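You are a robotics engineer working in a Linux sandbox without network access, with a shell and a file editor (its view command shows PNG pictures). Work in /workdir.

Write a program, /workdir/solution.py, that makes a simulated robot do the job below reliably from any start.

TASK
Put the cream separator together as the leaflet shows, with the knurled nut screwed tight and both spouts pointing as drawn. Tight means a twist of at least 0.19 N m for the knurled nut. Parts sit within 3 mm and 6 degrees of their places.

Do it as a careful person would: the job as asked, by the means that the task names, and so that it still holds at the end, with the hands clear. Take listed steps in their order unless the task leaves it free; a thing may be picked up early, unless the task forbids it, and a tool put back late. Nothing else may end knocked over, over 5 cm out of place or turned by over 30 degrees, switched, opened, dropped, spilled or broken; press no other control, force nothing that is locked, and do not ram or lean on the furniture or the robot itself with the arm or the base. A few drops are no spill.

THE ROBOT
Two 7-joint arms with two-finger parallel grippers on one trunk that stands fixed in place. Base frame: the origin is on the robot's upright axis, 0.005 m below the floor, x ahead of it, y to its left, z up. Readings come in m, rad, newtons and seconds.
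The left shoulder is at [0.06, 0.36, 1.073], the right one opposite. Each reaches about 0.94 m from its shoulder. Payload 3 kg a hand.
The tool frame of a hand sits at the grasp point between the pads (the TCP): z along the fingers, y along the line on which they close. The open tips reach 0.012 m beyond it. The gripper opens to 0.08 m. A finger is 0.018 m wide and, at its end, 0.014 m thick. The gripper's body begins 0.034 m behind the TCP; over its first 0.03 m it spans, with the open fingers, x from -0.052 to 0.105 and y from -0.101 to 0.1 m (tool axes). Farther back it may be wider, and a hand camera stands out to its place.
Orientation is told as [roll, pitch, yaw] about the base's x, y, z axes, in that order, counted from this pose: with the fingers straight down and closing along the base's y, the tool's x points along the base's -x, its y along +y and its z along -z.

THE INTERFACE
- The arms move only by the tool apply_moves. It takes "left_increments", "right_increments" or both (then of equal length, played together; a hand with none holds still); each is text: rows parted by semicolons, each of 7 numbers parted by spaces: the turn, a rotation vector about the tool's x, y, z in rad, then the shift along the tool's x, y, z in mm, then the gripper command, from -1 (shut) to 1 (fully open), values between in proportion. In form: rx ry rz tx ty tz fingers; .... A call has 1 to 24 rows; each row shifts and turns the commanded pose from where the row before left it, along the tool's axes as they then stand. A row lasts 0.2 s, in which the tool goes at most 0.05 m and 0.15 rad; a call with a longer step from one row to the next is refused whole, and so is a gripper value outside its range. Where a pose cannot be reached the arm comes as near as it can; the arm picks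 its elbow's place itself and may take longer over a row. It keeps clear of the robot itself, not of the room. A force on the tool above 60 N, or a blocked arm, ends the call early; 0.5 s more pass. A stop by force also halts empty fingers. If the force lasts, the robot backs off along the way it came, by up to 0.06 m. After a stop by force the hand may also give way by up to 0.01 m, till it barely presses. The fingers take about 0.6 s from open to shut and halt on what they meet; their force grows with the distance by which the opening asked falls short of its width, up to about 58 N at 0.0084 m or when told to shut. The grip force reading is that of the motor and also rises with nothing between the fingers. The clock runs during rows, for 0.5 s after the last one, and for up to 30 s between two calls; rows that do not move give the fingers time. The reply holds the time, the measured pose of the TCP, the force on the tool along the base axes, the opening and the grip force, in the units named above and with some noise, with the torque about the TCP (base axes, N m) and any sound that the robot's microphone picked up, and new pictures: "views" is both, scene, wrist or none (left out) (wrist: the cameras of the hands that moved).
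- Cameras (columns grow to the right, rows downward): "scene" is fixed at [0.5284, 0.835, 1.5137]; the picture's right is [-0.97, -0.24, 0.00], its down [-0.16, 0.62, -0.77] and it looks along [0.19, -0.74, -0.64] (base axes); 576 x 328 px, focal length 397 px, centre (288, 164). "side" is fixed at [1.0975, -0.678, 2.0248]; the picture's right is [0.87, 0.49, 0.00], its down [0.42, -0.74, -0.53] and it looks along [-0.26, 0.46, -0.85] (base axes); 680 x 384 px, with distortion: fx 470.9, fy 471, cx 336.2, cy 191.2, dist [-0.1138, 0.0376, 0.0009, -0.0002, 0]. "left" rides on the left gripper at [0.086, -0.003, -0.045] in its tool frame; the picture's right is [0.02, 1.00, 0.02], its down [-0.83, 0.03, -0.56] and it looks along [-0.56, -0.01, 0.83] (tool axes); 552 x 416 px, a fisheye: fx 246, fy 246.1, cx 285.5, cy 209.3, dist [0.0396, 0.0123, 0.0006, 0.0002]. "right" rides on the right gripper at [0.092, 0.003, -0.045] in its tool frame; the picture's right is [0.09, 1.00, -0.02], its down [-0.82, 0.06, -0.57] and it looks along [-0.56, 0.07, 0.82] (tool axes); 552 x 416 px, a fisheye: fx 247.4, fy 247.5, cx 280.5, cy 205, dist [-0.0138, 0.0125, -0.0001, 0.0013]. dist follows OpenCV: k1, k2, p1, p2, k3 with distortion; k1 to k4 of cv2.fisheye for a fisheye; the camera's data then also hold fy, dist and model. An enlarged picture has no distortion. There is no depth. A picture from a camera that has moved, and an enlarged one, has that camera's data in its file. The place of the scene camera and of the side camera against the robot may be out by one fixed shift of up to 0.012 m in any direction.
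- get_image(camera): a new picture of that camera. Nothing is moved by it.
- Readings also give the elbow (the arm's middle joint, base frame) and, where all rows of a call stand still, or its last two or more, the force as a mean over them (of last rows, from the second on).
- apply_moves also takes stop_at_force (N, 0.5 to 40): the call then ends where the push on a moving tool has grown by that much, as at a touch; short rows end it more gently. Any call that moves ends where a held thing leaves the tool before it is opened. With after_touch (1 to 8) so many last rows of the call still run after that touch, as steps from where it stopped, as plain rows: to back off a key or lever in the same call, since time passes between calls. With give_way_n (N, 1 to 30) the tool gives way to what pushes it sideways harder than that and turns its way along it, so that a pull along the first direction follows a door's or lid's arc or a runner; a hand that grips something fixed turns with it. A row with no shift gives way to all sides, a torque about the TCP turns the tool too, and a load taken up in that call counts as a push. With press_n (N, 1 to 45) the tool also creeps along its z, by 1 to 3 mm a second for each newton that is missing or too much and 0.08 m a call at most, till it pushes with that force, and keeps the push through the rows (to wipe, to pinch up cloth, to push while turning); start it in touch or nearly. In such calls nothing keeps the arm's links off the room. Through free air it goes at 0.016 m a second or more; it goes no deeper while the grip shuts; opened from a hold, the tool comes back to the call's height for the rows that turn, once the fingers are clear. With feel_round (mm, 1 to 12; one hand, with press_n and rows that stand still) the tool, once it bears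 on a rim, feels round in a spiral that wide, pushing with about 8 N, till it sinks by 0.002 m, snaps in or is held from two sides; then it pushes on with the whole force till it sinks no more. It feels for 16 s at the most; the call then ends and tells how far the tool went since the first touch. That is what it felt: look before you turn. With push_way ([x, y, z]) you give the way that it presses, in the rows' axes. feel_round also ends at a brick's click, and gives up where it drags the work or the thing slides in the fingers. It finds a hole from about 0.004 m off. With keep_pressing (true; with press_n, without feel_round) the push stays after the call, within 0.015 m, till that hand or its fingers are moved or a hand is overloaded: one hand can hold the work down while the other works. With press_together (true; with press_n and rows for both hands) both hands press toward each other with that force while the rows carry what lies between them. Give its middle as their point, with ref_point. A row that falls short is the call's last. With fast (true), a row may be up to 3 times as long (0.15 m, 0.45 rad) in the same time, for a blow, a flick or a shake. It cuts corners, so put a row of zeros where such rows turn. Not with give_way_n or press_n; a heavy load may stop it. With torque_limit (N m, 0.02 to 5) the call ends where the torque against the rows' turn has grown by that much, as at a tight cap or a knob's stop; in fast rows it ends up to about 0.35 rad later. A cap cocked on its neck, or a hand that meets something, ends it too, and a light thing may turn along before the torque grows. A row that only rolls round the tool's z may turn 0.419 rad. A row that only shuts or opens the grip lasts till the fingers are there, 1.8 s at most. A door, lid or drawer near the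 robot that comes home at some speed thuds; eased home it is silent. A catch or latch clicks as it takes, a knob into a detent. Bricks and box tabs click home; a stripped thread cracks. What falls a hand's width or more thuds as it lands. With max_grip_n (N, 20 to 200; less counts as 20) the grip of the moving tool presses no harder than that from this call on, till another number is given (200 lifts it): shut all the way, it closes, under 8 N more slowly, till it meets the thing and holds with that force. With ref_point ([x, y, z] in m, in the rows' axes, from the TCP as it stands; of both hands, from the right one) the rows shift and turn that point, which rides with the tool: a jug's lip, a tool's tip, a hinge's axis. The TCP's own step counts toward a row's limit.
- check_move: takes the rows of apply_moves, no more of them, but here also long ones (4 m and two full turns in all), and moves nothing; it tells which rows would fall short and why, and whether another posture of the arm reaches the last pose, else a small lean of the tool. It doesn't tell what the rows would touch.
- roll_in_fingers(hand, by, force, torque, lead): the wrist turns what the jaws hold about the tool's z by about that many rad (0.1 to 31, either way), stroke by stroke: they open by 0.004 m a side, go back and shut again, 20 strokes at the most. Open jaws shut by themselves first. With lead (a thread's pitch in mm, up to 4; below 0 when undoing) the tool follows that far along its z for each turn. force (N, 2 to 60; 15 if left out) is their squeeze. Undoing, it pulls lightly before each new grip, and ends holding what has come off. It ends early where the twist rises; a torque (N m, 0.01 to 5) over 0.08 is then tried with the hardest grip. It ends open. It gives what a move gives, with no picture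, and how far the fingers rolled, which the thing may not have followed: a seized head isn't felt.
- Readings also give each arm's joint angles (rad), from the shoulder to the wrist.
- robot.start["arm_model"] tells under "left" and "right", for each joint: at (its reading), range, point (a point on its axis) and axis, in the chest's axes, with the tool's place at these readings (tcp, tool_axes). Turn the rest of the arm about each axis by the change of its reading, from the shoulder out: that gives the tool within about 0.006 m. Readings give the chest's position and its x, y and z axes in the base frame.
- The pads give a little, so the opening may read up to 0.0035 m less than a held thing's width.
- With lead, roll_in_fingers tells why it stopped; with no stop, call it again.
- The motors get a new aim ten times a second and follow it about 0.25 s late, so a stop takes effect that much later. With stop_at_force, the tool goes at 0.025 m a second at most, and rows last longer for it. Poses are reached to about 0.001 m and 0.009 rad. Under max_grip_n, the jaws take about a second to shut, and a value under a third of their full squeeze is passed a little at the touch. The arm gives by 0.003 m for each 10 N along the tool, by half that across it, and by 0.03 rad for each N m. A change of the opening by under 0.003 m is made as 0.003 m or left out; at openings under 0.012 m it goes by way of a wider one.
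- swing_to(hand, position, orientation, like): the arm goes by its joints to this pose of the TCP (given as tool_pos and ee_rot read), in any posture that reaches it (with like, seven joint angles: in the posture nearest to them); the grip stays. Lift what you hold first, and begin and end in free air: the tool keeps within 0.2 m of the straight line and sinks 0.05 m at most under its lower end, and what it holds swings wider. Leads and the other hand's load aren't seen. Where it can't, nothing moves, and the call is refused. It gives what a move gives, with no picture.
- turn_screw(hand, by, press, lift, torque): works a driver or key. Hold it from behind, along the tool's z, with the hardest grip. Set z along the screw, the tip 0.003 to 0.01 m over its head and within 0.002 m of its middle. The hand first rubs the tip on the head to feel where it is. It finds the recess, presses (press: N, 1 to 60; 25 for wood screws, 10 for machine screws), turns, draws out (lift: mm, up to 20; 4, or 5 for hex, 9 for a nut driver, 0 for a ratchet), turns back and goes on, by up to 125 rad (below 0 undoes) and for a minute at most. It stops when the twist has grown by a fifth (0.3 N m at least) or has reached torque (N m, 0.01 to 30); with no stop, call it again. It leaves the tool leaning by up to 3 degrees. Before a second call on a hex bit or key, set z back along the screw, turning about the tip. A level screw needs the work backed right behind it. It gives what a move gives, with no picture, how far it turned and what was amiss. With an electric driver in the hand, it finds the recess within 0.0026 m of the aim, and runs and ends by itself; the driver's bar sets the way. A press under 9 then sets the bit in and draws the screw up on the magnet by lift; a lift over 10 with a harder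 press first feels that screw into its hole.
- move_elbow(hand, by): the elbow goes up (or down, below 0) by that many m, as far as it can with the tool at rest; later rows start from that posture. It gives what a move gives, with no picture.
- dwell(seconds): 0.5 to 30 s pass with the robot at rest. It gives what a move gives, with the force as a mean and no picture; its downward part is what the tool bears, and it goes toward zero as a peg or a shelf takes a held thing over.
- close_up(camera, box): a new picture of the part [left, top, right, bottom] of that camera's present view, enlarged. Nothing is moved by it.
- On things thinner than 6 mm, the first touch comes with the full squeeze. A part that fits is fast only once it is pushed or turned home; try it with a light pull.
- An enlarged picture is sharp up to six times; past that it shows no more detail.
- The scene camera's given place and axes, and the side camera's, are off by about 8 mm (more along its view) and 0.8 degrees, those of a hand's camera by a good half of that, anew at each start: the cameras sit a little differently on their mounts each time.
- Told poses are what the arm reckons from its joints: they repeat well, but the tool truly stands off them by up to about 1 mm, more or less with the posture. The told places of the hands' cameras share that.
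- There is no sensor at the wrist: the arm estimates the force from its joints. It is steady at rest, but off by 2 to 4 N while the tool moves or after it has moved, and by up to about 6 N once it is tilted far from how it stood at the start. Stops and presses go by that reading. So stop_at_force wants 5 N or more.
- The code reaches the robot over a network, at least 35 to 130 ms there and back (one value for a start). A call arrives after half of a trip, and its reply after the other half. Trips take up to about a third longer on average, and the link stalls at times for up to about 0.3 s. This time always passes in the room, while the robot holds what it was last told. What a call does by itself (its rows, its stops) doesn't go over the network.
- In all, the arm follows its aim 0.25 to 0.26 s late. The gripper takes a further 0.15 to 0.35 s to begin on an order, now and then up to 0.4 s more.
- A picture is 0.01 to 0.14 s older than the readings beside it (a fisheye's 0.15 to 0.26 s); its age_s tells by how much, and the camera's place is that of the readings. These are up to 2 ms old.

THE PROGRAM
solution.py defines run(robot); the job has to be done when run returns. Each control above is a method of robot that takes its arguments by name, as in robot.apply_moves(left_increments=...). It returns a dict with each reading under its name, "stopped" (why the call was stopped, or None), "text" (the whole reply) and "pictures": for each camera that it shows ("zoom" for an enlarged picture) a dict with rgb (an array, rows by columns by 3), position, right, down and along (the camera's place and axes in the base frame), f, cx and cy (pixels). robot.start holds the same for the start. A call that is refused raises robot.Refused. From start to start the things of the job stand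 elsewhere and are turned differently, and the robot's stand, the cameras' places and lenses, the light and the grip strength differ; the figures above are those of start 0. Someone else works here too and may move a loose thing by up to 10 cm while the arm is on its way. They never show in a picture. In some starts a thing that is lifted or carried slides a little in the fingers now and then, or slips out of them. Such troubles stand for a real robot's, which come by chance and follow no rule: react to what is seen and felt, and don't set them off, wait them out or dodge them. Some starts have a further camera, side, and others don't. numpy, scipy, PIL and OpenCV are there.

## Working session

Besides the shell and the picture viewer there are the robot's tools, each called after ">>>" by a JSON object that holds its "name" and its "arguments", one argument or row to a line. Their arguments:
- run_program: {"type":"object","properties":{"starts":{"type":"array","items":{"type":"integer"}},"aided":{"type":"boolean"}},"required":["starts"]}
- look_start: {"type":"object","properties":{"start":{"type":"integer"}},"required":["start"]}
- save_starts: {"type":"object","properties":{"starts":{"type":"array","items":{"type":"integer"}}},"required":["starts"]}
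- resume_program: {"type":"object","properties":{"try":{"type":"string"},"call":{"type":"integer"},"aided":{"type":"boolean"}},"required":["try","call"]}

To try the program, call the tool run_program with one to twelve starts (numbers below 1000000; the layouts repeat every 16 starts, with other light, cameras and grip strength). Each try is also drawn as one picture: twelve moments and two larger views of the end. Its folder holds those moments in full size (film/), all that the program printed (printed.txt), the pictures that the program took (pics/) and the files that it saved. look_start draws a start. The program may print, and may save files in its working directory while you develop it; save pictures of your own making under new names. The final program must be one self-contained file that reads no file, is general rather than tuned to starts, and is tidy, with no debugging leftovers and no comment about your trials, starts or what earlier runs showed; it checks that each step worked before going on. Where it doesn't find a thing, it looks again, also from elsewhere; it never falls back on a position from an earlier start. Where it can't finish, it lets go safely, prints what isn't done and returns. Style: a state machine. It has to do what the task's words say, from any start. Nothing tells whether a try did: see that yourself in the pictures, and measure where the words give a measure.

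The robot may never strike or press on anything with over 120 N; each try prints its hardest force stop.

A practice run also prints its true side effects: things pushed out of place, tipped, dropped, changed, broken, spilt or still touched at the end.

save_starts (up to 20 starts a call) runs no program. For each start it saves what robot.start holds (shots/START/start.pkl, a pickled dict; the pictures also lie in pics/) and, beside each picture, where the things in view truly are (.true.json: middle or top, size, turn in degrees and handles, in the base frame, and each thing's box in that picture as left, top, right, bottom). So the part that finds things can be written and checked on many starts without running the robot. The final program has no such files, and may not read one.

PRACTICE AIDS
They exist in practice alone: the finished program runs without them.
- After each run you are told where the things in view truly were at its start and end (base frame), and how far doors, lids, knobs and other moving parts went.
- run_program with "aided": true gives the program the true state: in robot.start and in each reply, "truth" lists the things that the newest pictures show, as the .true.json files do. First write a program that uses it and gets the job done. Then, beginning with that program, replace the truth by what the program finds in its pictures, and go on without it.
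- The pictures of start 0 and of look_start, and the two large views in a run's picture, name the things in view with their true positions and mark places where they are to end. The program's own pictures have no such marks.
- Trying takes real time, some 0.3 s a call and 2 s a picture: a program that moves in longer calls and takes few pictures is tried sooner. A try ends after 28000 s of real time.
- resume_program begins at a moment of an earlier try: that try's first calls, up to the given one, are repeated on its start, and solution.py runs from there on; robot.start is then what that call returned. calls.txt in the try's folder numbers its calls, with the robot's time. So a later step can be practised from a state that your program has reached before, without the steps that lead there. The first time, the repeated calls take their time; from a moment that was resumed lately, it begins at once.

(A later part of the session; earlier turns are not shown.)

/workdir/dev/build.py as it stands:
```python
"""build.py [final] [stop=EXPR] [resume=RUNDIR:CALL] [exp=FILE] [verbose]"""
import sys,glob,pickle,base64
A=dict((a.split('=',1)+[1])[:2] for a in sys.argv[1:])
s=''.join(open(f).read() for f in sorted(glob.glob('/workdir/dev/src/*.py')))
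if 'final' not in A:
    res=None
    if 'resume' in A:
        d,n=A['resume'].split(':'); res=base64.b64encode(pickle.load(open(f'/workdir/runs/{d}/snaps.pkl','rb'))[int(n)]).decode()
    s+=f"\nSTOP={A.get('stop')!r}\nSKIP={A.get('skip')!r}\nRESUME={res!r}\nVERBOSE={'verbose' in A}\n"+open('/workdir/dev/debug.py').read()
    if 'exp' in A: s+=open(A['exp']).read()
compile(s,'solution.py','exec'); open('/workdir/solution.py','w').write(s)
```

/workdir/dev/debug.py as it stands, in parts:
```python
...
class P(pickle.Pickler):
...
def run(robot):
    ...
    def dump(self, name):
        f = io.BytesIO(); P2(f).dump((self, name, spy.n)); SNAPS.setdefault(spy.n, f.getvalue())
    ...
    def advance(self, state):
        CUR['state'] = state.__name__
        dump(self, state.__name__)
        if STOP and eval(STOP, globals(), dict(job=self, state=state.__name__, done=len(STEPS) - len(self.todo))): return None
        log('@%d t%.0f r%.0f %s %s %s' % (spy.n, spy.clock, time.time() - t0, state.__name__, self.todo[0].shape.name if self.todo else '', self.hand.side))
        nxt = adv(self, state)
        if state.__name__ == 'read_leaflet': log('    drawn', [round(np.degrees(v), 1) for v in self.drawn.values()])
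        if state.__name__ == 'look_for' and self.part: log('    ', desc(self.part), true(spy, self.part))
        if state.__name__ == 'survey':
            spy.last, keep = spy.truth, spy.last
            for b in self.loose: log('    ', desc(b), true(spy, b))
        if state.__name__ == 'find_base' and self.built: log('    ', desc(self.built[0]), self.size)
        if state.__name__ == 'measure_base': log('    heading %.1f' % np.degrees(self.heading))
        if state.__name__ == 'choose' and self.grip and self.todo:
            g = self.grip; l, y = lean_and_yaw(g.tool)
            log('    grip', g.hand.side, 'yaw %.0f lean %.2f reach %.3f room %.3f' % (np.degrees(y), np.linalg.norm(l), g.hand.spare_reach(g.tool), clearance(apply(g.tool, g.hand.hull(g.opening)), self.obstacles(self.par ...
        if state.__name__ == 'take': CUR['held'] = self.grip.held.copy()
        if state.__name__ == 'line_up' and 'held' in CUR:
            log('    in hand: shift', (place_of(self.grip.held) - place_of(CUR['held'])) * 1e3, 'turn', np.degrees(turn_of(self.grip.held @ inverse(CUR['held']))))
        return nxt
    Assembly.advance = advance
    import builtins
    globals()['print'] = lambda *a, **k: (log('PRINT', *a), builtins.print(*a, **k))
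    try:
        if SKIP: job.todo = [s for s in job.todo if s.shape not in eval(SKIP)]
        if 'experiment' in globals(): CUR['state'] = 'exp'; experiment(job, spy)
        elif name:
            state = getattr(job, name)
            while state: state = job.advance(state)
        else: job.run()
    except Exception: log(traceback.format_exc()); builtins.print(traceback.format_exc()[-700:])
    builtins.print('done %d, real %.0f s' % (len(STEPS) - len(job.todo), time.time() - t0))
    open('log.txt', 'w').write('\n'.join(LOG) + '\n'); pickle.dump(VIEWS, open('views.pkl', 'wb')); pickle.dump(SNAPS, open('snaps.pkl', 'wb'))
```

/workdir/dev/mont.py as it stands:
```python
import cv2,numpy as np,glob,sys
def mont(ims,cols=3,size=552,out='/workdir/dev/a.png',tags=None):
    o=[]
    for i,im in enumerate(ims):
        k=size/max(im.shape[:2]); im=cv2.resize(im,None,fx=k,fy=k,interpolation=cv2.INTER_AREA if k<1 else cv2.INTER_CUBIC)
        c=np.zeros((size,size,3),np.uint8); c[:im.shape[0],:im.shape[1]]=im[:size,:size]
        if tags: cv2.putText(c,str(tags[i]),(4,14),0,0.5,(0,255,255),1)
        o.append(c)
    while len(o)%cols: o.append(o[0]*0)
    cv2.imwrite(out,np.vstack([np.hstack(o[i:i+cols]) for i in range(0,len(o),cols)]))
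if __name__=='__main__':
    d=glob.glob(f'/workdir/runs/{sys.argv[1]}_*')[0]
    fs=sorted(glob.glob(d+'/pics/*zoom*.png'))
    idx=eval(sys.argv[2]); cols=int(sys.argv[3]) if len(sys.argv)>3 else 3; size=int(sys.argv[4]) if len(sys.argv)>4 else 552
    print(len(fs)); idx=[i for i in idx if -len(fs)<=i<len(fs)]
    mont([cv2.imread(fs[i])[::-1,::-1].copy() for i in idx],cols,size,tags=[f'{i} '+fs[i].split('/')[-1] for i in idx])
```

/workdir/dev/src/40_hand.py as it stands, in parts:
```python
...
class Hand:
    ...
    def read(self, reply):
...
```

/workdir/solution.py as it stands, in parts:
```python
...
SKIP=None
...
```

```bash
cd /workdir/dev && sed -n 298,382p src/50_job.py; cat src/10_geometry.py src/20_shapes.py
```

```text
            yaws = (self.rails + np.pi / 2 if shape is RING else heading_of(part.pose)) + yaws[::24]
        for yaw in yaws:
            centre = standing(apply(part.drawing, UP * shape.grip_z), yaw)
            if not shape.grip_radius:
                for lean in steps(shape.lean, 0.075):
                    height = TIP * np.cos(lean) + 0.008 * abs(np.sin(lean))
                    tool = centre @ shift(z=height) @ turn(y=lean) @ FINGERS_DOWN
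                    yield 3 * abs(lean), Grip(hand, tool, inverse(tool) @ part.pose, opening)
                continue
            for side in (-1, 1):
                wall = centre @ shift(y=side * shape.grip_radius * part.size)
                if shape is RING:
                    held = inverse(wall @ turn(x=-side * RING_LEAN) @ fingers) @ part.pose
                    yield 0, Grip(hand, wall @ fingers, held, opening)
                elif not shape.period or abs(wrapped(yaw + side * np.pi / 2 - heading_of(part.pose))) > 0.55:
                    for lean in np.arange(0, 0.31, 0.05):
                        yield 12 * lean, Grip(hand, wall @ turn(x=-side * lean) @ fingers,
                                              inverse(wall @ fingers) @ part.pose, opening)

    def plan_seating(self, grip):
        """What it costs to put the gripped part on, and the heading at which that is best done."""
        hand, step = grip.hand, self.step
        drawn = self.heading + self.drawn.get(step.shape, 0.0)
        options = []
        for off in np.radians(np.arange(-180, 180, 15)):
            axis = standing(place_of(hand.base.pose), drawn + off)
            tools = [axis @ shift(z=height * self.size) @ inverse(grip.held)
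                     for height in (step.seat - 3, step.clear + 30)]
            cost = max(hand.strain(tool) for tool in tools)
            cost += 0.1 * abs(hand.twist(tools[0]) - hand.twist(grip.tool))
            if step.shape.period and abs(wrapped(off, step.shape.period)) > 0.01:
                cost += 3 + abs(wrapped(off, step.shape.period))
            options.append((cost, drawn + off))
        return min(options)

    def plan_grip(self, part):
        """The best grip that has room, or None. One that can't reach the seat comes last."""
        obstacles = self.obstacles(part)
        obstacles = obstacles[gaps(part.middle[None], obstacles)[0][0] < 0.35]
        options = [(cost + max(hand.strain(grip.tool), hand.strain(shift(z=0.12) @ grip.tool))
                    + 0.2 * (hand is not self.hand), grip)
                   for hand in self.hands for cost, grip in self.grips(hand, part)]
        best, least = None, np.inf
        for cost, grip in sorted(options, key=lambda option: option[0]):
            if cost >= least:
                break
            points = np.vstack([apply(grip.tool, grip.hand.hull(grip.opening)), grip.hand.forearm(grip.tool)])
            room = clearance(points, obstacles)
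            if room < 0.003:
                continue
            cost += 0.02 / min(room, 0.012) - 0.02 / 0.012
            cost += 2 * sum(np.linalg.norm(turn_of(inverse(tool) @ grip.tool)) < 0.5
                            for tool in self.failed_grips)
            if cost < least and part.shape is self.step.shape:
                cost += min(self.plan_seating(grip)[0], 8)
            if cost < least:
                best, least = grip, cost
        return best

    def choose(self):
        """Picks the next part and its grip; where there is no room, a neighbour to move away."""
        if not self.todo:
            return self.finish
        parts = [body for body in self.loose if body.shape is self.step.shape]
        if not parts:
            return self.look_for
        parts.sort(key=lambda body: apart(body.pose, self.built[0].pose))
        in_the_way = [body for body in self.loose if body not in parts and body.shape is not HOLDER
                      and apart(body.pose, parts[0].pose) < 0.08 + body.shape.extent * body.size]
        for part in parts + sorted(in_the_way, key=lambda body: -body.top):
            self.part, self.grip = part, self.plan_grip(part)
            if self.grip:
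                return self.approach
        raise Setback(f"the {self.step.shape.name} can't be reached")

    def approach(self):
        """Goes over the part and measures its place from two heights."""
        part, grip, hand = self.part, self.grip, self.grip.hand
        self.use(hand)
        hand.jaw = WIDE_OPEN
        levels = hand.base.pose[2, 3] + ALL_LEVELS * self.size
        others = self.neighbours(part)
        seen, views = part, []
        for go, height, span in ((self.travel, 0.08, 0.02), (hand.move, 0.02, 0.006)):
            go(shift(z=part.top + TIP + height - grip.tool[2, 3]) @ grip.tool)
"""Puts the cream separator together as its leaflet shows.

The parts are found by matching their outlines to the edges in the hand cameras' pictures. A state
machine (class Assembly) takes them one by one: find, grip, carry, line up, seat, let go, check.
Lengths are in metres and poses are 4x4 matrices; only the drawings of the parts are in millimetres.
"""
import time
from dataclasses import dataclass, field
from functools import cached_property
from itertools import product

import cv2
import numpy as np
from scipy.spatial.transform import Rotation

MM = 0.001
UP = np.array([0.0, 0.0, 1.0])


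# ---------------------------------------------------------------------------------------------
# Poses
# ---------------------------------------------------------------------------------------------

def shift(x=0.0, y=0.0, z=0.0):
    pose = np.eye(4)
    pose[:3, 3] = x, y, z
    return pose


def turn(x=0.0, y=0.0, z=0.0):
    pose = np.eye(4)
    pose[:3, :3] = cv2.Rodrigues(np.array([x, y, z], float))[0]
    return pose


FINGERS_DOWN = np.diag([-1.0, 1.0, -1.0, 1.0])
inverse = np.linalg.inv


def apply(pose, points):
    return np.asarray(points) @ pose[:3, :3].T + pose[:3, 3]


def place_of(pose):
    return pose[:3, 3].copy()


def turn_of(pose):
    return Rotation.from_matrix(pose[:3, :3]).as_rotvec()


def heading_of(pose):
    return np.arctan2(pose[1, 0], pose[0, 0])


def tilt_of(pose):
    return np.arccos(np.clip(pose[2, 2], -1, 1))


def standing(place, heading=0.0):
    return shift(*place) @ turn(z=heading)


def nudged(pose, by, about=None):
    """The pose shifted by by[:3] and turned by by[3:] about a point, all in the base's axes."""
    about = place_of(pose) if about is None else about
    return shift(*(about + by[:3])) @ turn(*by[3:]) @ shift(*-about) @ pose


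def between(first, second, share):
    step = np.r_[place_of(second) - place_of(first), turn_of(second @ inverse(first))]
    return nudged(first, share * step)


def apart(first, second):
    """The distance of two poses as seen from above."""
    return np.linalg.norm(first[:2, 3] - second[:2, 3])


def wrapped(angle, period=2 * np.pi):
    return (angle + period / 2) % period - period / 2


def unit(vectors):
    return vectors / (np.linalg.norm(vectors, axis=-1, keepdims=True) + 1e-12)


def steps(span, step):
    """Values from -span to span."""
    count = int(round(span / step))
    return np.arange(-count, count + 1) * step


def grid(xs, ys, zs=(0.0,)):
    return np.stack(np.meshgrid(xs, ys, zs, indexing="ij"), -1).reshape(-1, 3)


# ---------------------------------------------------------------------------------------------
# Drawings of the parts (millimetres, z up from the foot, at nominal size)
# ---------------------------------------------------------------------------------------------

def circle(radius, z, rounding=0.0, y=0.0):
    """Samples of a circular edge, as rows of point, tangent and the edge's own radius."""
    count = int(np.clip(2.2 * radius, 20, 72))
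    angle = np.arange(count) * 2 * np.pi / count
    cos, sin, zero = np.cos(angle), np.sin(angle), np.zeros(count)
    return np.stack([radius * cos, radius * sin + y, zero + z, -sin, cos, zero, zero + rounding], 1)


def line(start, end, rounding=0.0):
    """Samples of a straight edge; with a rounding, of the two sides of a rod."""
    start, end = np.array(start, float), np.array(end, float)
    count = int(np.clip(np.linalg.norm(end - start) / 2, 4, 16))
    points = start + (np.arange(count)[:, None] + 0.5) / count * (end - start)
    return np.hstack([points, np.tile([*unit(end - start), rounding], (count, 1))])


def rounded_box(low, high, rounding):
    corners = grid(*zip(np.add(low, rounding), np.subtract(high, rounding)))
    return [line(a, b, rounding) for a, b in product(corners, corners)
            if (a != b).sum() == 1 and (b >= a).all()]


def channel(top):
    """The edges of a spout's open channel, which runs along x."""
    walls = [line((60, y, top - 1.2), (123, y, top - 6.8), 1.4) for y in (-10, 10)]
    return walls + [line((60, y, top - 15), (123, y, top - 20.6)) for y in (-11.4, 11.4)]


def lip(shoulder):
    """The stepped rim that the next part fits over: its profile and its edges."""
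    profile = [(57.5, 0), (53.8, 0), (53.8, 3.6), (52, 6), (49, 6)]
    profile = [(r, shoulder + z) for r, z in profile]
    return profile, [circle(*profile[i]) for i in (0, 3, 4)]


@dataclass(eq=False)
class Shape:
    name: str
    colour: str
    profile: list                   # the turned body's section, as (radius, z)
    edges: list                     # what shows as an edge in a picture
    face: tuple                     # a circle (radius, z) on which the colour shows from above
    grip_z: float = 0.0             # height of the fingertips in the grip
    grip_width: float = 0.0
    grip_radius: float = 0.0        # above 0: too wide for the jaws, taken by its wall
    boxes: list = field(default_factory=list)   # what stands out of the turned body
    period: float = 0.0             # above 0: its heading matters, and repeats after this angle
    lean: float = 0.75              # how far the hand may lean when it holds the part

    @cached_property
    def samples(self):
        return np.vstack(self.edges)

    @cached_property
    def radius(self):
        return max(r for r, _ in self.profile)

    @cached_property
    def height(self):
        return max([z for _, z in self.profile] + [high[2] for _, high in self.boxes])

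    @cached_property
    def extent(self):
        """The radius of a ball round its middle that holds all its edges."""
        return np.linalg.norm(self.samples[:, :3] - UP * self.height / 2, axis=1).max()

    @cached_property
    def section(self):
        """The profile as a mask of ten cells a millimetre, made slightly thinner."""
        mask = np.zeros((int(10 * self.height) + 20, int(10 * self.radius) + 10), np.uint8)
        cv2.fillPoly(mask, [np.round(10 * np.add(self.profile, (0, 1))).astype(np.int32)], 1)
        return cv2.erode(mask, np.ones((7, 7), np.uint8)) > 0

    def contains(self, points):
        rows, columns = self.section.shape
        row = np.clip(10 * points[..., 2] + 10.5, 0, rows - 1).astype(int)
        column = np.clip(10 * np.hypot(points[..., 0], points[..., 1]) + 0.5, 0, columns - 1)
        inside = self.section[row, column.astype(int)]
        for low, high in self.boxes:
            core = np.clip(points, np.add(low, 2.5), np.subtract(high, 2.5))
            inside |= np.linalg.norm(points - core, axis=-1) < 2.3
        return inside


def make_shapes():
    base_lip, base_rim = lip(66)
    milk_lip, milk_rim = lip(46)
    cream_lip, cream_rim = lip(30)
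    chamber_lip, chamber_rim = lip(40)
    handle = (-20, -6, 66), (20, 6, 82)
    return [
        Shape("base", "red",
              [(0, 0), (70, 0), (70, 8), (63, 14), *base_lip, (49, 66), (12, 66), (12, 70.5),
               (5, 72), (5, 84), (3, 88), (0, 88)],
              [*base_rim, circle(49, 66), circle(12, 70.5), circle(70, 8), circle(70, 0)], (30, 66)),
        Shape("bowl bottom", "grey",
              [(0, 0), (33, 0), (33, 18), (30, 18), (30, 8.4), (24, 8.4), (14, 21), (10, 21),
               (10, 72.4), (8.8, 74), (5.8, 74), (5.8, 30), (0, 30)],
              [circle(5.8, 74), circle(8.8, 74), circle(33, 18), circle(30, 18), circle(24, 8.4),
               line((0, 0, 26), (0, 0, 70), 10)], (19, 14), 44, 20),
        Shape("rubber ring", "red", [(25, 0), (29.4, 0), (29.4, 3.6), (25, 3.6)],
              [circle(25, 3.6), circle(29.4, 3.6), circle(25, 0), circle(29.4, 0)],
              (27.2, 3.6), -1, 4.4, 26.6),
        Shape("cone disc", "grey", [(24, 0), (24, 3), (14, 16), (10.4, 16), (10.4, 13), (14, 13)],
              [circle(14, 16), circle(10.4, 16), circle(24, 3), circle(24, 0)],
              (12.2, 16), -3, 48),
        Shape("top disc", "red",
              [(24, 0), (24, 3), (14, 16), (14, 29), (10.4, 29), (10.4, 13), (14, 13)],
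              [circle(14, 29), circle(10.4, 29), circle(24, 3), circle(24, 0), circle(14, 16)],
              (12.2, 29), 17.5, 28),
        Shape("bowl hood", "grey",
              [(26, 0), (29, 0), (29, 18), (18, 34), (18, 50), (10.3, 50), (10.3, 46), (15, 46),
               (15, 33), (26, 17)],
              [circle(18, 50), circle(10.3, 50), circle(29, 18), circle(18, 34)],
              (14, 50), 35.5, 36),
        Shape("knurled nut", "yellow", [(10.2, 0), (16.8, 0), (16.8, 12), (10.2, 12)],
              [circle(10.2, 12), circle(16.8, 12), circle(16.8, 0)], (13.5, 12), 2, 33.6),
        Shape("milk spout", "blue",
              [(54.5, 0), (57.5, 0), *milk_lip, (49, 44), (54, 44), (54, 14), (38, 33), (35, 31),
               (54.5, 8)],
              [*milk_rim, circle(38, 33), circle(35, 31), circle(57.5, 0), *channel(45)],
              (53, 50), 41.5, 8.5, 53.2, [((57, -11.4, 26), (125, 11.4, 34))], 2 * np.pi),
        Shape("cream spout", "yellow",
              [(54.5, 0), (57.5, 0), *cream_lip, (49, 28), (54, 28), (54, 11), (20, 19.6),
               (20, 16.6), (54.5, 8)],
              [*cream_rim, circle(20, 19.6), circle(57.5, 0), *channel(29)],
              (53, 34), 21, 8.5, 53.2, [((57, -11.4, 10), (125, 11.4, 18))], 2 * np.pi),
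        Shape("float chamber", "grey",
              [(54.5, 0), (57.5, 0), *chamber_lip, (49, 38), (30.6, 24), (30.6, 13.4), (4, 13.4),
               (4, 9), (54.5, 9)],
              [*chamber_rim, circle(49, 38), circle(30.6, 24), circle(4, 13.4)],
              (40, 31), 41, 4.8, 51.4),
        Shape("float", "grey",
              [(0, 0), (26, 0), (26, 10.5), (24.5, 12), (7, 12), (7, 29), (6, 30), (0, 30)],
              [circle(25.8, 11), circle(7, 29), circle(25.8, 1.5)], (17, 12), 14, 14, lean=0.45),
        Shape("milk tank", "grey",
              [(54.5, 0), (57.5, 0), (57.5, 10), (85, 46), (85, 78), (82, 78), (82, 48),
               (53.6, 10.6), (12, 10.6), (12, 28), (7.8, 28), (6.4, 24), (6.4, 7), (54.5, 7)],
              [circle(83.5, 77, 2), circle(81.7, 48), circle(53.6, 10.6), circle(12, 28),
               circle(7.8, 28), circle(85, 46)], (68, 30), 56, 3.5, 83.5),
        Shape("tap plug", "red",
              [(0, 0), (6, 0), (6, 24), (9.5, 24), (9.5, 28), (5, 29), (5, 68), (0, 68)],
              [*rounded_box(*handle, 2.5), line((0, 0, 31), (0, 0, 65), 5), circle(9.5, 28),
               circle(9.5, 24), line((0, 0, 2), (0, 0, 23), 6)],
              (3, 82), 64, 12, 0, [handle], np.pi, 0.375),
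    ]


BASE, BOWL, RING, DISC, TOP_DISC, HOOD, NUT, MILK, CREAM, CHAMBER, FLOAT, TANK, PLUG = make_shapes()
BOLTS = Shape("bolt heads", "grey", BASE.profile, [circle(4.6, 7, y=y) for y in (-77, 77)], (30, 66),
              period=np.pi)
HOLDER = Shape("plug holder", "pale", [(6.6, 0), (12.5, 0), (12.5, 27), (6.6, 27)],
               [circle(6.6, 27), circle(12.5, 27), line((0, 0, 2), (0, 0, 25), 12.5)], (9.5, 27))
PLAN = Shape("leaflet's view from above", "red", [(0, 0), (86.5, 0), (0, 0.1)],
             [circle(86.5, 0), circle(81.5, 0),
              *(line((x, 0, 0), (x, y, 0)) for x in (-6.7, 6.7) for y in (-20, 20))],
             (3, 0), period=np.pi)


@dataclass(eq=False)
class Body:
    """A shape at a pose; size is the length in metres of one millimetre of its drawing."""
    shape: Shape
    pose: np.ndarray
    size: float
    match: float = 0.0              # how well the pictures bore it out, up to about 1

    @property
    def drawing(self):
        """Takes points of the drawing to the base frame."""
        return self.pose @ np.diag([self.size] * 3 + [1.0])

    @property
    def middle(self):
        return apply(self.drawing, UP * self.shape.height / 2)

    @property
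    def radius(self):
        return self.shape.radius * self.size

    @property
    def top(self):
        return self.pose[2, 3] + self.shape.height * self.size

    def at(self, pose, match=0.0):
        return Body(self.shape, pose, self.size, match)

    def hides(self, points, eye):
        """Which of the points it hides from the eye."""
        to_drawing = inverse(self.drawing)
        points, eye = apply(to_drawing, points), apply(to_drawing, eye)
        rays = unit(eye - points)
        reach = np.hypot(self.shape.extent, self.shape.height / 2)
        nearest = ((UP * self.shape.height / 2 - points) * rays).sum(1)
        along = np.maximum(nearest[:, None] + steps(reach, 0.8), 0.0)
        return self.shape.contains(points[:, None] + along[..., None] * rays[:, None]).any(1)


TIP = 0.0123                        # the fingertips stand this far beyond the TCP


def finger_boxes(opening):
    """The fingers and the gripper's body, as (low corner, high corner) in the tool frame."""
    boxes = [((-0.022, -0.103, -0.105), (0.022, 0.103, -0.034))]
    for side in (-1, 1):
        for inner, outer, back, front in ((0, 0.0145, -0.006, TIP), (0.009, 0.021, -0.016, -0.005),
                                          (0.011, 0.028, -0.036, -0.015)):
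            near, far = sorted(side * (opening / 2 + y) for y in (inner, outer))
            half = 0.009 if inner == 0 else 0.011
            boxes.append(((-half, near, back), (half, far, front)))
    return boxes
```

```bash
cd /workdir/dev && cat src/30_vision.py; cat last.sh; cat x3.py; ls /workdir/runs
```

```text
# ---------------------------------------------------------------------------------------------
# Seeing
# ---------------------------------------------------------------------------------------------

def sample(image, pixels):
    """The image's values at pixel places of any array shape; zero outside it."""
    flat = pixels.reshape(-1, 2)
    padded = np.zeros((-(-max(len(flat), 1) // 512) * 512, 2), np.float32)
    padded[:len(flat)] = flat
    values = cv2.remap(image, padded.reshape(-1, 512, 2), None, cv2.INTER_LINEAR)
    values = values.reshape(len(padded), -1)
    return values[:len(flat)].reshape(*pixels.shape[:-1], values.shape[1])


def camera_pose(picture):
    pose = shift(*picture["position"])
    axes = np.stack([picture["right"], picture["down"], picture["along"]], 1)
    pose[:3, :3] = Rotation.from_matrix(axes).as_matrix()
    return pose


def lens_pixels(lens, points):
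    """Where points, given in the camera's frame, show in its picture."""
    x, y, z = points[..., 0], points[..., 1], points[..., 2]
    if lens.get("model") == "fisheye":
        off_axis = np.hypot(x, y) + 1e-9
        angle = np.arctan2(off_axis, z)
        gain = angle * np.polyval([*lens["dist"][::-1], 1.0], angle ** 2) / off_axis
    else:
        gain = 1 / np.maximum(z, 1e-3)
    return np.stack([lens["cx"] - 0.5 + lens["f"] * gain * x,
                     lens["cy"] - 0.5 + lens.get("fy", lens["f"]) * gain * y], -1)


class View:
    """A hand camera's picture, with the poses of the camera (eye) and the tool."""

    def __init__(self, picture, tool, mount, opening):
        self.picture, self.tool, self.opening = picture, tool, opening
        self.eye = tool @ mount
        self.blurred = {}

    @cached_property
    def gradient(self):
        image = cv2.GaussianBlur(np.sqrt(self.picture["rgb"].astype(np.float32) + 4), (0, 0), 1.1)
        return cv2.Sobel(image, -1, 1, 0) / 8, cv2.Sobel(image, -1, 0, 1) / 8

    @cached_property
    def grain(self):
        """The gradient below which an edge can't be told from noise."""
        across, down = self.gradient
        strength = np.sqrt((across ** 2 + down ** 2).sum(2))
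        return 2.6 * np.quantile(np.append(strength[strength > 1e-3], 0.02), 0.35)

    @cached_property
    def edge_map(self):
        """Thinned edges, as the cosine and sine of twice their normal's angle."""
        across, down = self.gradient
        xx, xy, yy = (across ** 2).sum(2), (across * down).sum(2), (down ** 2).sum(2)
        spread = np.hypot(xx - yy, 2 * xy) + 1e-9
        strength = np.sqrt((xx + yy + spread) / 2)
        angle = np.arctan2(2 * xy, xx - yy) / 2
        here = np.dstack(np.indices(strength.shape)[::-1])
        normal = np.dstack([np.cos(angle), np.sin(angle)])
        ridge = ((strength >= sample(strength, here + normal)[..., 0])
                 & (strength > sample(strength, here - normal)[..., 0]))
        weight = ridge * strength ** 4 / (strength ** 4 + self.grain ** 4) / spread
        return np.dstack([weight * (xx - yy), weight * 2 * xy]).astype(np.float32)

    @cached_property
    def colours(self):
        image = cv2.GaussianBlur(self.picture["rgb"].astype(np.float32), (0, 0), 1.0)
        red, green, blue = np.log(image + 6).transpose(2, 0, 1)
        masks = {"red": red - green > 0.45,
                 "blue": (blue - red > 0.4) & (blue - green > 0.15),
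                 "yellow": (green - blue > 0.4) & (abs(red - green - 0.28) < 0.33)}
        plain = ~(masks["red"] | masks["blue"] | masks["yellow"])
        greenness = green - (red + blue) / 2
        table = np.quantile(np.append(greenness[plain], 0), 0.8)
        masks["grey"] = plain & (greenness < table - 0.08)
        masks["pale"] = (red > green) & ~masks["red"]
        return {name: mask.astype(np.float32) for name, mask in masks.items()}

    def pixels(self, points):
        return lens_pixels(self.picture, apply(inverse(self.eye), points))

    def pixel_size(self, point):
        """The length that one pixel covers at a point."""
        ends = self.pixels(np.array([point, point + MM * self.eye[:3, 0]]))
        return MM / np.linalg.norm(ends[1] - ends[0])

    def shows(self, points):
        """Which points lie in the picture and aren't behind the gripper."""
        pixels = self.pixels(points)
        seen = ((pixels > 3) & (pixels < np.array(self.picture["rgb"].shape[1::-1]) - 4)).all(1)
        eye = place_of(inverse(self.tool) @ self.eye)
        rays = apply(inverse(self.tool), points) - eye + 1e-9
        for low, high in finger_boxes(self.opening):
            ends = np.stack([(low - eye - MM / 2) / rays, (high - eye + MM / 2) / rays])
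            enters, leaves = ends.min(0).max(1), ends.max(0).min(1)
            seen &= ~((enters < leaves) & (enters < 1) & (leaves > 0))
        return seen

    def project_edges(self, points, tangents):
        pixels = self.pixels(points)
        along = unit(self.pixels(points + 1e-4 * tangents) - pixels)
        return pixels, np.stack([-along[..., 1], along[..., 0]], -1)

    def agreement(self, pixels, normals, blur):
        """About 1 where the picture has an edge with that normal, about 0 elsewhere."""
        if blur not in self.blurred:
            self.blurred[blur] = cv2.GaussianBlur(self.edge_map, (0, 0), blur) * blur * 2.5
        found = sample(self.blurred[blur], pixels)
        x, y = normals[..., 0], normals[..., 1]
        return np.minimum(found[..., 0] * (x * x - y * y) + found[..., 1] * 2 * x * y, 1.0)

    def nearest_edges(self, pixels, normals, window):
        """Looks for an edge along each normal; gives whether there is one, and where."""
        offsets = steps(window + 0.5, 0.5)
        probes = pixels[:, None] + offsets[:, None] * normals[:, None]
        across, down = (sample(image, probes) for image in self.gradient)
        strength = np.linalg.norm(across * normals[:, None, :1] + down * normals[:, None, 1:], axis=2)
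        whole = np.sqrt((across ** 2 + down ** 2).sum(2))[:, 1:-1]
        before, at, after = strength[:, :-2], strength[:, 1:-1], strength[:, 2:]
        peak = (at >= before) & (at > after) & (at > 0.7 * self.grain) & (at > 0.85 * whole)
        worth = peak * np.sqrt(at) * np.exp(-(offsets[1:-1] / window) ** 2)
        best = np.arange(len(pixels)), worth.argmax(1)
        fine = 0.25 * (before - after)[best] / np.minimum((before - 2 * at + after)[best], -1e-9)
        return worth[best] > 0, pixels + normals * (offsets[best[1] + 1] + fine)[:, None]


def outline(view, body, others=()):
    """The body's edges that the view should show, as points and tangents in the base frame."""
    samples, eye = body.shape.samples, place_of(view.eye)
    points = apply(body.drawing, samples[:, :3])
    tangents = samples[:, 3:6] @ body.pose[:3, :3].T
    bulge = unit(np.cross(tangents, eye - points)) * samples[:, 6:] * body.size
    rounded = samples[:, 6] > 0
    points = np.vstack([points + bulge, (points - bulge)[rounded]])
    tangents = np.vstack([tangents, tangents[rounded]])
    seen = view.shows(points)
    for blocker in (body, *others):
        seen[seen] = ~blocker.hides(points[seen], eye)
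    return points[seen], tangents[seen]


def rate_shifts(view, points, tangents, shifts, blur):
    """How well an outline matches the picture at each of many shifts."""
    ratings = []
    for batch in np.array_split(shifts, len(shifts) // 1000 + 1):
        pixels, normals = view.project_edges(points + batch[:, None], tangents)
        ratings.append(view.agreement(pixels, normals, blur).sum(1) / max(len(points), 20))
    return np.concatenate(ratings)


def search(view, guesses, span, others=(), axes=np.eye(3)):
    """The best match among the guessed bodies, each shifted by up to span along two axes."""
    pixel = view.pixel_size(guesses[0].middle)
    step = max(span / 14, 1.5 * pixel)
    best = guesses[0].at(guesses[0].pose, -1.0)
    for body in guesses:
        points, tangents = outline(view, body, others)
        moved = np.zeros(3)
        for reach, stride, skip in ((span, step, 2), (2 * step, max(step / 4, pixel), 1)):
            shifts = moved + grid(steps(reach, stride), steps(reach, stride)) @ axes.T
            blur = max(1, round(0.7 * stride / pixel))
            ratings = rate_shifts(view, points[::skip], tangents[::skip], shifts, blur)
            moved = shifts[ratings.argmax()]
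        if ratings.max() > best.match:
            best = body.at(shift(*moved) @ body.pose, ratings.max())
    return best


def pair_edges(view, body, window, others=()):
    """Points of the body's drawing with the edge pixels found for them, and the edges' normals."""
    points, tangents = outline(view, body, others)
    pixels, normals = view.project_edges(points, tangents)
    found, pixels = view.nearest_edges(pixels, normals, window)
    return apply(inverse(body.drawing), points[found]), pixels[found], normals[found]


def misfit(view, eye, body, pairs):
    points, pixels, normals = pairs
    shown = lens_pixels(view.picture, apply(inverse(eye) @ body.drawing, points))
    return ((shown - pixels) * normals).sum(1)


def solve(errors, values, leeway, tolerances=(2.0, 1.0, 0.7)):
    """Robust least squares on errors in pixels; each value is expected within its leeway of 0."""
    leeway = np.asarray(leeway, float)
    free = np.flatnonzero(leeway)
    values = np.array(values, float)
    for tolerance in tolerances:
        now = errors(values)
        slopes = np.stack([(errors(values + 1e-6 * np.eye(len(values))[i]) - now) / 1e-6
                           for i in free], 1) * leeway[free]
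        weights = 0.3 / (1 + (now / tolerance) ** 2)
        normal = slopes.T @ (slopes * weights[:, None]) + np.eye(len(free))
        pull = slopes.T @ (now * weights) + values[free] / leeway[free]
        values[free] -= np.linalg.solve(normal, pull) * leeway[free]
    return values


def match_of(views, body, others=()):
    scores = np.concatenate([view.agreement(*view.project_edges(*outline(view, body, others)), 1)
                             for view in views])
    return scores.sum() / max(len(scores), 25)


def refine(views, body, leeway, others=(), windows=(4, 2.5, 2)):
    """Fits a body's pose to the views; leeway limits its shift and turn along the base's axes."""
    def posed(values):
        return body.at(nudged(body.pose, values, body.middle))

    def errors(values):
        return np.concatenate([misfit(view, view.eye, posed(values), pairs)
                               for view, pairs in zip(views, paired)])

    leeway = np.array(leeway, float)
    leeway[5] *= body.shape.period > 0
    change = np.zeros(6)
    for window in windows:
        paired = [pair_edges(view, posed(change), window, others) for view in views]
        change = solve(errors, change, leeway)
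    return body.at(posed(change).pose, match_of(views, posed(change), others))


ON_ITS_LEVEL = (0.01, 0.01, 0, 0, 0, 0.1)
UPRIGHT = (0.01, 0.01, 0.01, 0, 0, 0.1)
ANY_WAY = (0.005, 0.005, 0.005, 0.08, 0.08, 0.1)


def best_of(bodies, least):
    """The body that matches best, or None where none matches that well."""
    return max((body for body in bodies if body.match > least), key=lambda body: body.match, default=None)


def stands_free(body, others):
    return all(apart(body.pose, other.pose) > 0.7 * (body.radius + other.radius) for other in others)


def colour_share(view, body, shifts):
    """How much of the body's face has its colour, at each of many shifts."""
    face = circle(*body.shape.face)[:, :3]
    face = apply(body.drawing, face[::len(face) // 8])
    return sample(view.colours[body.shape.colour], view.pixels(face + shifts[:, None])).mean((1, 2))


def spun(body, angles):
    return [body.at(body.pose @ turn(z=angle)) for angle in angles]


def candidates(view, body, span, count, others=()):
    """The places within span of the body's pose where the picture looks most like it."""
    step = 2.5 * view.pixel_size(body.middle)
    shifts = grid(steps(span, step), steps(span, step))
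    shifts = shifts[colour_share(view, body, shifts) > 0.55]
    cells = np.floor(shifts[:, :2] / 0.12) @ [1, 1000]
    headings = np.arange(0, np.pi, 0.2) if body.shape is PLUG else [0.0]
    ratings = np.zeros((len(headings), len(shifts)))
    for (row, guess), cell in product(enumerate(spun(body, headings)), np.unique(cells)):
        inside = cells == cell
        centre = shifts[inside].mean(0)
        points, tangents = outline(view, guess.at(shift(*centre) @ guess.pose))
        skip = len(points) // 70 + 1
        ratings[row, inside] = rate_shifts(view, points[::skip], tangents[::skip],
                                           shifts[inside] - centre, 2)
    found = []
    while len(found) < count and ratings.size and ratings.max() > 0.25:
        row, column = np.unravel_index(ratings.argmax(), ratings.shape)
        ratings[:, np.linalg.norm(shifts - shifts[column], axis=1) < 0.015] = 0
        guess = body.at(shift(*shifts[column]) @ body.pose @ turn(z=headings[row]))
        guess = search(view, [guess], 3 * step, others)
        if body.shape.period > np.pi:
            guess = best_heading([view], guess, np.pi)
        found.append(refine([view], guess, (0.01, 0.01, 0.001, 0, 0, 0.1), others, (2.5, 2)))
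    return found


def best_heading(views, body, span):
    """The body turned about its axis till what stands out of it matches best."""
    samples = body.shape.samples
    samples = samples[np.hypot(samples[:, 0], samples[:, 1]) > body.shape.radius + 1]

    def rating(guess):
        points, tangents = apply(guess.drawing, samples[:, :3]), samples[:, 3:6] @ guess.pose[:3, :3].T
        total = 0.0
        for view in views:
            pixels, normals = view.project_edges(points, tangents)
            total += view.agreement(pixels, normals, 2).mean()
            total += sample(view.colours[body.shape.colour], pixels).mean()
        return total

    return max(spun(body, steps(span, 0.015)), key=rating)


def drawn_direction(view, plan, colour):
    """The heading of the spout of that colour in the leaflet's view from above, or None."""
    points = np.vstack([apply(turn(z=0.011 * radius), circle(radius, 0)[:, :3]) for radius in range(94, 118)])
    weights = sample(view.colours[colour], view.pixels(apply(plan.drawing, points)))[:, 0]
    x, y, _ = weights @ unit(points)
    if 0.015 < weights.mean() < 0.06 and np.hypot(x, y) > 0.98 * weights.sum():
        return np.arctan2(y, x)
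    return None


def calibrate(views, sightings, mount, base, leeway):
    """Finds the camera's true seat on the hand from views of the base, and the base with it.

    The sightings are the base as fitted to each view alone; leeway is for the base's x, y, z
    and relative size. Gives the mount, the base and the remaining error in pixels.
    """
    def model(values):
        fitted = Body(BASE, shift(*values[6:9]) @ base.pose, base.size * (1 + values[9]))
        return mount @ shift(*values[:3]) @ turn(*values[3:6]), fitted

    def errors(values):
        seat, body = model(values)
        return np.concatenate([misfit(view, view.tool @ seat, body, pairs)
                               for view, pairs in zip(views, paired)])

    paired = [pair_edges(view, body, 2) for view, body in zip(views, sightings)]
    values = solve(errors, np.zeros(10), [0.001] * 3 + [0.002] * 3 + list(leeway), (50, 10, 3, 3))
    return *model(values), np.median(abs(errors(values)))


#!/bin/bash
# last.sh N idx cols size : tail of newest log and montage
d=$(ls -d /workdir/runs/* | tail -1); echo $d; tail -n ${1:-30} $d/log.txt | cut -c1-${W:-210}
[ -n "$2" ] && python3 /workdir/dev/mont.py $(basename $d | cut -d_ -f1) "$2" ${3:-3} ${4:-420}
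exit 0
def experiment(job, spy):
    job.todo=[s for s in STEPS if s.shape is HOOD]
    state=job.choose
    while state.__name__!='lower': state=job.advance(state)
    hand, part, grip = job.hand, job.part, job.grip
    def tool_at(h,a=0,x=0,y=0): return shift(x*MM,y*MM)@job.goal@turn(z=np.radians(a))@shift(z=h*MM)@inverse(grip.held)
    hand.settle(tool_at(149),place_of(grip.held))
    hand.feel_to(tool_at(93),pace=0.004)
    for a in range(0,31,5):
        row=[]
        for x,y in ((0,0),(.8,0),(0,.8),(-.8,0),(0,-.8)):
            hand.settle(tool_at(93,a,x,y),place_of(grip.held))
            hand.feel_to(tool_at(85,a,x,y))
            p=(place_of(hand.pose@grip.held)-place_of(job.goal))*1e3
            row.append('%s%s'%(p,'*' if p[2]>86.5 else ''))
            hand.move(tool_at(93,a,x,y))
        hand.look(place_of(hand.pose),0.06)
        log('ROW',a,[(t['yaw'],t['tilt']) for t in spy.last if t['name'] in('bowl hood','bowl bottom')],*row)
002_start1
003_start0
004_start0
005_start0
005_start5
006_start0
006_start10
006_start2
006_start5
006_start7
006_start9
007_start0
008_start0
009_start0
010_start0
011_start0
012_start0
013_start0
014_start0
015_start0
016_start0
017_start0
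018_start0
019_start0
020_start0
```

View /workdir/start0/pics/000_side.png

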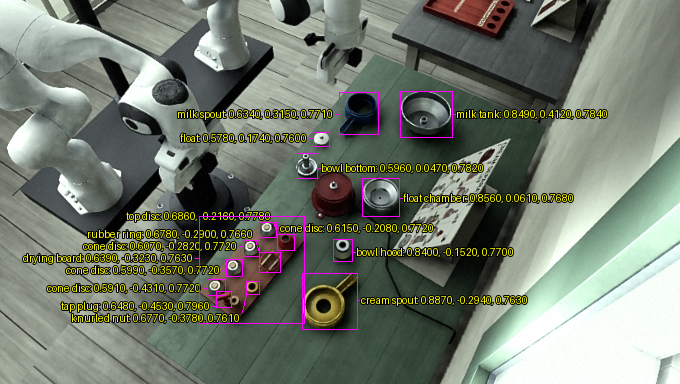

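```bash
cd /workdir/dev && python3 - <<'E'
s=open('debug.py').read()
s=s.replace("""        if SKIP: job.todo = [s for s in job.todo if s.shape not in eval(SKIP)]
""","")
s=s.replace("""        CUR['state'] = state.__name__
        dump(""","""        CUR['state'] = state.__name__
        if SKIP and state.__name__ == 'choose': self.todo = [s for s in self.todo if s.shape not in eval(SKIP)]
        dump(""")
open('debug.py','w').write(s)
E
python3 build.py 'skip=(RING,DISC,TOP_DISC,HOOD,NUT)'
```

```text
(no output)
```

>>> {"name": "run_program", "arguments": {
  "starts": [0,1,5,7],
  "aided": true
}}

```text
start 0: the program ran to its end; ended at 767 s after 423 calls; force stops 0; side effects: sep tank on the floor; picture: runs/021_start0/film.png
truly, at the start (base frame, m): bowl bottom middle [0.596, 0.047, 0.782], turned -91.0 degrees; rubber ring middle [0.678, -0.29, 0.766]; cone disc middle [0.615, -0.208, 0.772], turned -163.0 degrees; cone disc middle [0.607, -0.282, 0.772], turned -16.0 degrees; cone disc middle [0.599, -0.357, 0.772], turned -140.0 degrees; cone disc middle [0.591, -0.431, 0.772], turned -45.0 degrees; top disc middle [0.686, -0.216, 0.778], turned -99.0 degrees; bowl hood middle [0.84, -0.152, 0.77], turned -92.0 degrees; milk spout middle [0.634, 0.315, 0.771], turned -94.0 degrees; cream spout middle [0.887, -0.294, 0.763], turned 75.0 degrees; float chamber middle [0.856, 0.061, 0.768], turned -142.0 degrees; float middle [0.578, 0.174, 0.76], turned -109.0 degrees; milk tank middle [0.849, 0.412, 0.784], turned -86.0 degrees; tap plug middle [0.648, -0.453, 0.796], turned -130.0 degrees; knurled nut middle [0.677, -0.378, 0.761], turned 103.0 degrees; drying board middle [0.639, -0.323, 0.763], turned -96.0 degrees
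truly, at the end (base frame, m): bowl bottom middle [0.725, -0.003, 0.854], turned -92.0 degrees; rubber ring middle [0.678, -0.29, 0.766]; cone disc middle [0.615, -0.208, 0.772], turned -163.0 degrees; cone disc middle [0.607, -0.282, 0.772], turned -16.0 degrees; cone disc middle [0.599, -0.357, 0.772], turned -140.0 degrees; cone disc middle [0.591, -0.431, 0.772], turned -45.0 degrees; top disc middle [0.686, -0.216, 0.778], turned -99.0 degrees; bowl hood middle [0.84, -0.152, 0.77], turned -92.0 degrees; milk spout middle [0.705, 0.028, 0.838], turned 117.0 degrees; cream spout middle [0.696, -0.027, 0.876], turned -129.0 degrees; float chamber middle [0.715, 0.001, 0.912], turned -152.0 degrees; float middle [0.714, 0.001, 0.917], turned -121.0 degrees; milk tank middle [0.38, -0.177, 0.044], turned -107.0 degrees; tap plug middle [0.648, -0.453, 0.796], turned -130.0 degrees; knurled nut middle [0.677, -0.378, 0.761], turned 103.0 degrees
approach: the milk spout is no longer where it was
lower: the cream spout didn't go down onto its seat
lower: the milk tank didn't go down onto its seat
carry: the left arm was stopped on its way
lower: the milk tank didn't go down onto its seat
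approach: the milk tank is no longer where it was
look_for: the milk tank wasn't found
look_for: the milk tank wasn't found
look_for: the milk tank wasn't found
look_for: the milk tank wasn't found
Not done: the milk tank isn't in its place.
Not done: the tap plug isn't in its place.
done 13, real 756 s

start 1: the program ran to its end; ended at 773 s after 403 calls; force stops 0; side effects: sep tank on the floor; sep tank was dropped, not set down; picture: runs/021_start1/film.png
truly, at the start (base frame, m): bowl bottom middle [0.602, 0.013, 0.787], turned -122.0 degrees; rubber ring middle [0.695, -0.195, 0.77]; cone disc middle [0.608, -0.133, 0.777], turned 74.0 degrees; cone disc middle [0.622, -0.211, 0.777], turned -114.0 degrees; cone disc middle [0.636, -0.288, 0.777], turned -59.0 degrees; cone disc middle [0.65, -0.366, 0.777], turned 59.0 degrees; top disc middle [0.682, -0.12, 0.783], turned -108.0 degrees; bowl hood middle [0.892, -0.082, 0.775], turned -118.0 degrees; milk spout middle [0.838, 0.407, 0.776], turned -124.0 degrees; cream spout middle [0.884, -0.233, 0.767], turned 90.0 degrees; float chamber middle [0.851, 0.121, 0.772], turned -118.0 degrees; float middle [0.613, 0.094, 0.764], turned -50.0 degrees; milk tank middle [0.653, 0.322, 0.789], turned -128.0 degrees; tap plug middle [0.724, -0.352, 0.802], turned 161.0 degrees; knurled nut middle [0.691, -0.289, 0.765], turned 69.0 degrees; drying board middle [0.666, -0.243, 0.768], turned -80.0 degrees
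truly, at the end (base frame, m): 
lower: the milk tank didn't go down onto its seat
lower: the milk tank didn't go down onto its seat
lower: the milk tank didn't go down onto its seat
approach: the milk tank is no longer where it was
look_for: the milk tank wasn't found
look_for: the milk tank wasn't found
look_for: the milk tank wasn't found
look_for: the milk tank wasn't found
Not done: the milk tank isn't in its place.
Not done: the tap plug isn't in its place.
done 13, real 770 s

start 5: the program ran to its end; ended at 625 s after 332 calls; force stops 0; side effects: none; picture: runs/021_start5/film.png
truly, at the start (base frame, m): bowl bottom middle [0.751, -0.285, 0.783], turned -137.0 degrees; rubber ring middle [0.551, -0.433, 0.768]; cone disc middle [0.496, -0.358, 0.774], turned -102.0 degrees; cone disc middle [0.489, -0.427, 0.774], turned -109.0 degrees; cone disc middle [0.482, -0.496, 0.774], turned -102.0 degrees; cone disc middle [0.475, -0.565, 0.774], turned 77.0 degrees; top disc middle [0.562, -0.364, 0.78], turned -168.0 degrees; bowl hood middle [0.592, -0.056, 0.772], turned -100.0 degrees; milk spout middle [0.66, 0.17, 0.773], turned -125.0 degrees; cream spout middle [0.781, -0.479, 0.766], turned 54.0 degrees; float chamber middle [0.844, 0.001, 0.77], turned -124.0 degrees; float middle [0.695, -0.008, 0.763], turned -90.0 degrees; milk tank middle [0.843, 0.18, 0.785], turned -91.0 degrees; tap plug middle [0.568, -0.562, 0.796], turned 147.0 degrees; knurled nut middle [0.54, -0.514, 0.764], turned -92.0 degrees; drying board middle [0.519, -0.465, 0.766], turned -96.0 degrees
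truly, at the end (base frame, m): bowl bottom middle [0.68, -0.192, 0.85], turned -106.0 degrees; rubber ring middle [0.551, -0.433, 0.768]; cone disc middle [0.496, -0.358, 0.774], turned -102.0 degrees; cone disc middle [0.489, -0.427, 0.774], turned -109.0 degrees; cone disc middle [0.482, -0.496, 0.774], turned -102.0 degrees; cone disc middle [0.475, -0.565, 0.774], turned 77.0 degrees; top disc middle [0.562, -0.364, 0.78], turned -168.0 degrees; bowl hood middle [0.592, -0.056, 0.772], turned -100.0 degrees; milk spout middle [0.664, -0.148, 0.824], turned 92.0 degrees; cream spout middle [0.781, -0.479, 0.766], turned 54.0 degrees; float chamber middle [0.844, 0.001, 0.77], turned -124.0 degrees; float middle [0.695, -0.008, 0.763], turned -90.0 degrees; milk tank middle [0.843, 0.18, 0.785], turned -91.0 degrees; tap plug middle [0.568, -0.562, 0.796], turned 147.0 degrees; knurled nut middle [0.54, -0.514, 0.764], turned -92.0 degrees; drying board middle [0.519, -0.465, 0.766], turned -96.0 degrees
lower: the milk spout didn't go down onto its seat
take: the milk spout isn't between the fingers
look_for: the milk spout wasn't found
look_for: the milk spout wasn't found
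look_for: the milk spout wasn't found
look_for: the milk spout wasn't found
look_for: the milk spout wasn't found
look_for: the milk spout wasn't found
Not done: the milk spout isn't in its place.
Not done: the cream spout isn't in its place.
Not done: the float chamber isn't in its place.
Not done: the float isn't in its place.
Not done: the milk tank isn't in its place.
Not done: the tap plug isn't in its place.
done 9, real 561 s

start 7: the program ran to its end; ended at 693 s after 351 calls; force stops 0; side effects: none; picture: runs/021_start7/film.png
truly, at the start (base frame, m): bowl bottom middle [0.856, -0.279, 0.773], turned -91.0 degrees; rubber ring middle [0.641, -0.308, 0.757]; cone disc middle [0.606, -0.215, 0.763], turned 157.0 degrees; cone disc middle [0.576, -0.282, 0.763], turned -141.0 degrees; cone disc middle [0.546, -0.35, 0.763], turned -33.0 degrees; cone disc middle [0.516, -0.417, 0.763], turned -132.0 degrees; top disc middle [0.671, -0.244, 0.77], turned -66.0 degrees; bowl hood middle [0.606, -0.052, 0.762], turned -117.0 degrees; milk spout middle [0.783, -0.438, 0.762], turned 112.0 degrees; cream spout middle [0.873, 0.263, 0.755], turned 84.0 degrees; float chamber middle [0.865, 0.061, 0.76], turned -121.0 degrees; float middle [0.669, -0.008, 0.752], turned -122.0 degrees; milk tank middle [0.699, 0.189, 0.775], turned -105.0 degrees; tap plug middle [0.57, -0.43, 0.787], turned -61.0 degrees; knurled nut middle [0.621, -0.386, 0.753], turned 113.0 degrees; drying board middle [0.593, -0.331, 0.755], turned -114.0 degrees
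truly, at the end (base frame, m): bowl bottom middle [0.734, -0.119, 0.844], turned -42.0 degrees; rubber ring middle [0.641, -0.308, 0.757]; cone disc middle [0.606, -0.215, 0.763], turned 157.0 degrees; cone disc middle [0.576, -0.282, 0.763], turned -141.0 degrees; cone disc middle [0.546, -0.35, 0.763], turned -33.0 degrees; cone disc middle [0.516, -0.417, 0.763], turned -132.0 degrees; top disc middle [0.671, -0.244, 0.77], turned -66.0 degrees; bowl hood middle [0.606, -0.052, 0.762], turned -117.0 degrees; milk spout middle [0.725, -0.087, 0.827], turned 106.0 degrees; cream spout middle [0.712, -0.144, 0.865], turned -131.0 degrees; float chamber middle [0.865, 0.061, 0.76], turned -121.0 degrees; float middle [0.669, -0.008, 0.752], turned -122.0 degrees; milk tank middle [0.699, 0.189, 0.775], turned -105.0 degrees; tap plug middle [0.57, -0.43, 0.787], turned -61.0 degrees; knurled nut middle [0.621, -0.386, 0.753], turned 113.0 degrees
lower: the bowl bottom didn't go down onto its seat
take: the cream spout didn't come up with the hand
look_for: the cream spout wasn't found
approach: the cream spout is no longer where it was
approach: the cream spout is no longer where it was
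approach: the cream spout is no longer where it was
look_for: the cream spout wasn't found
approach: the cream spout is no longer where it was
Not done: the cream spout isn't in its place.
Not done: the float chamber isn't in its place.
Not done: the float isn't in its place.
Not done: the milk tank isn't in its place.
Not done: the tap plug isn't in its place.
done 10, real 635 s
```

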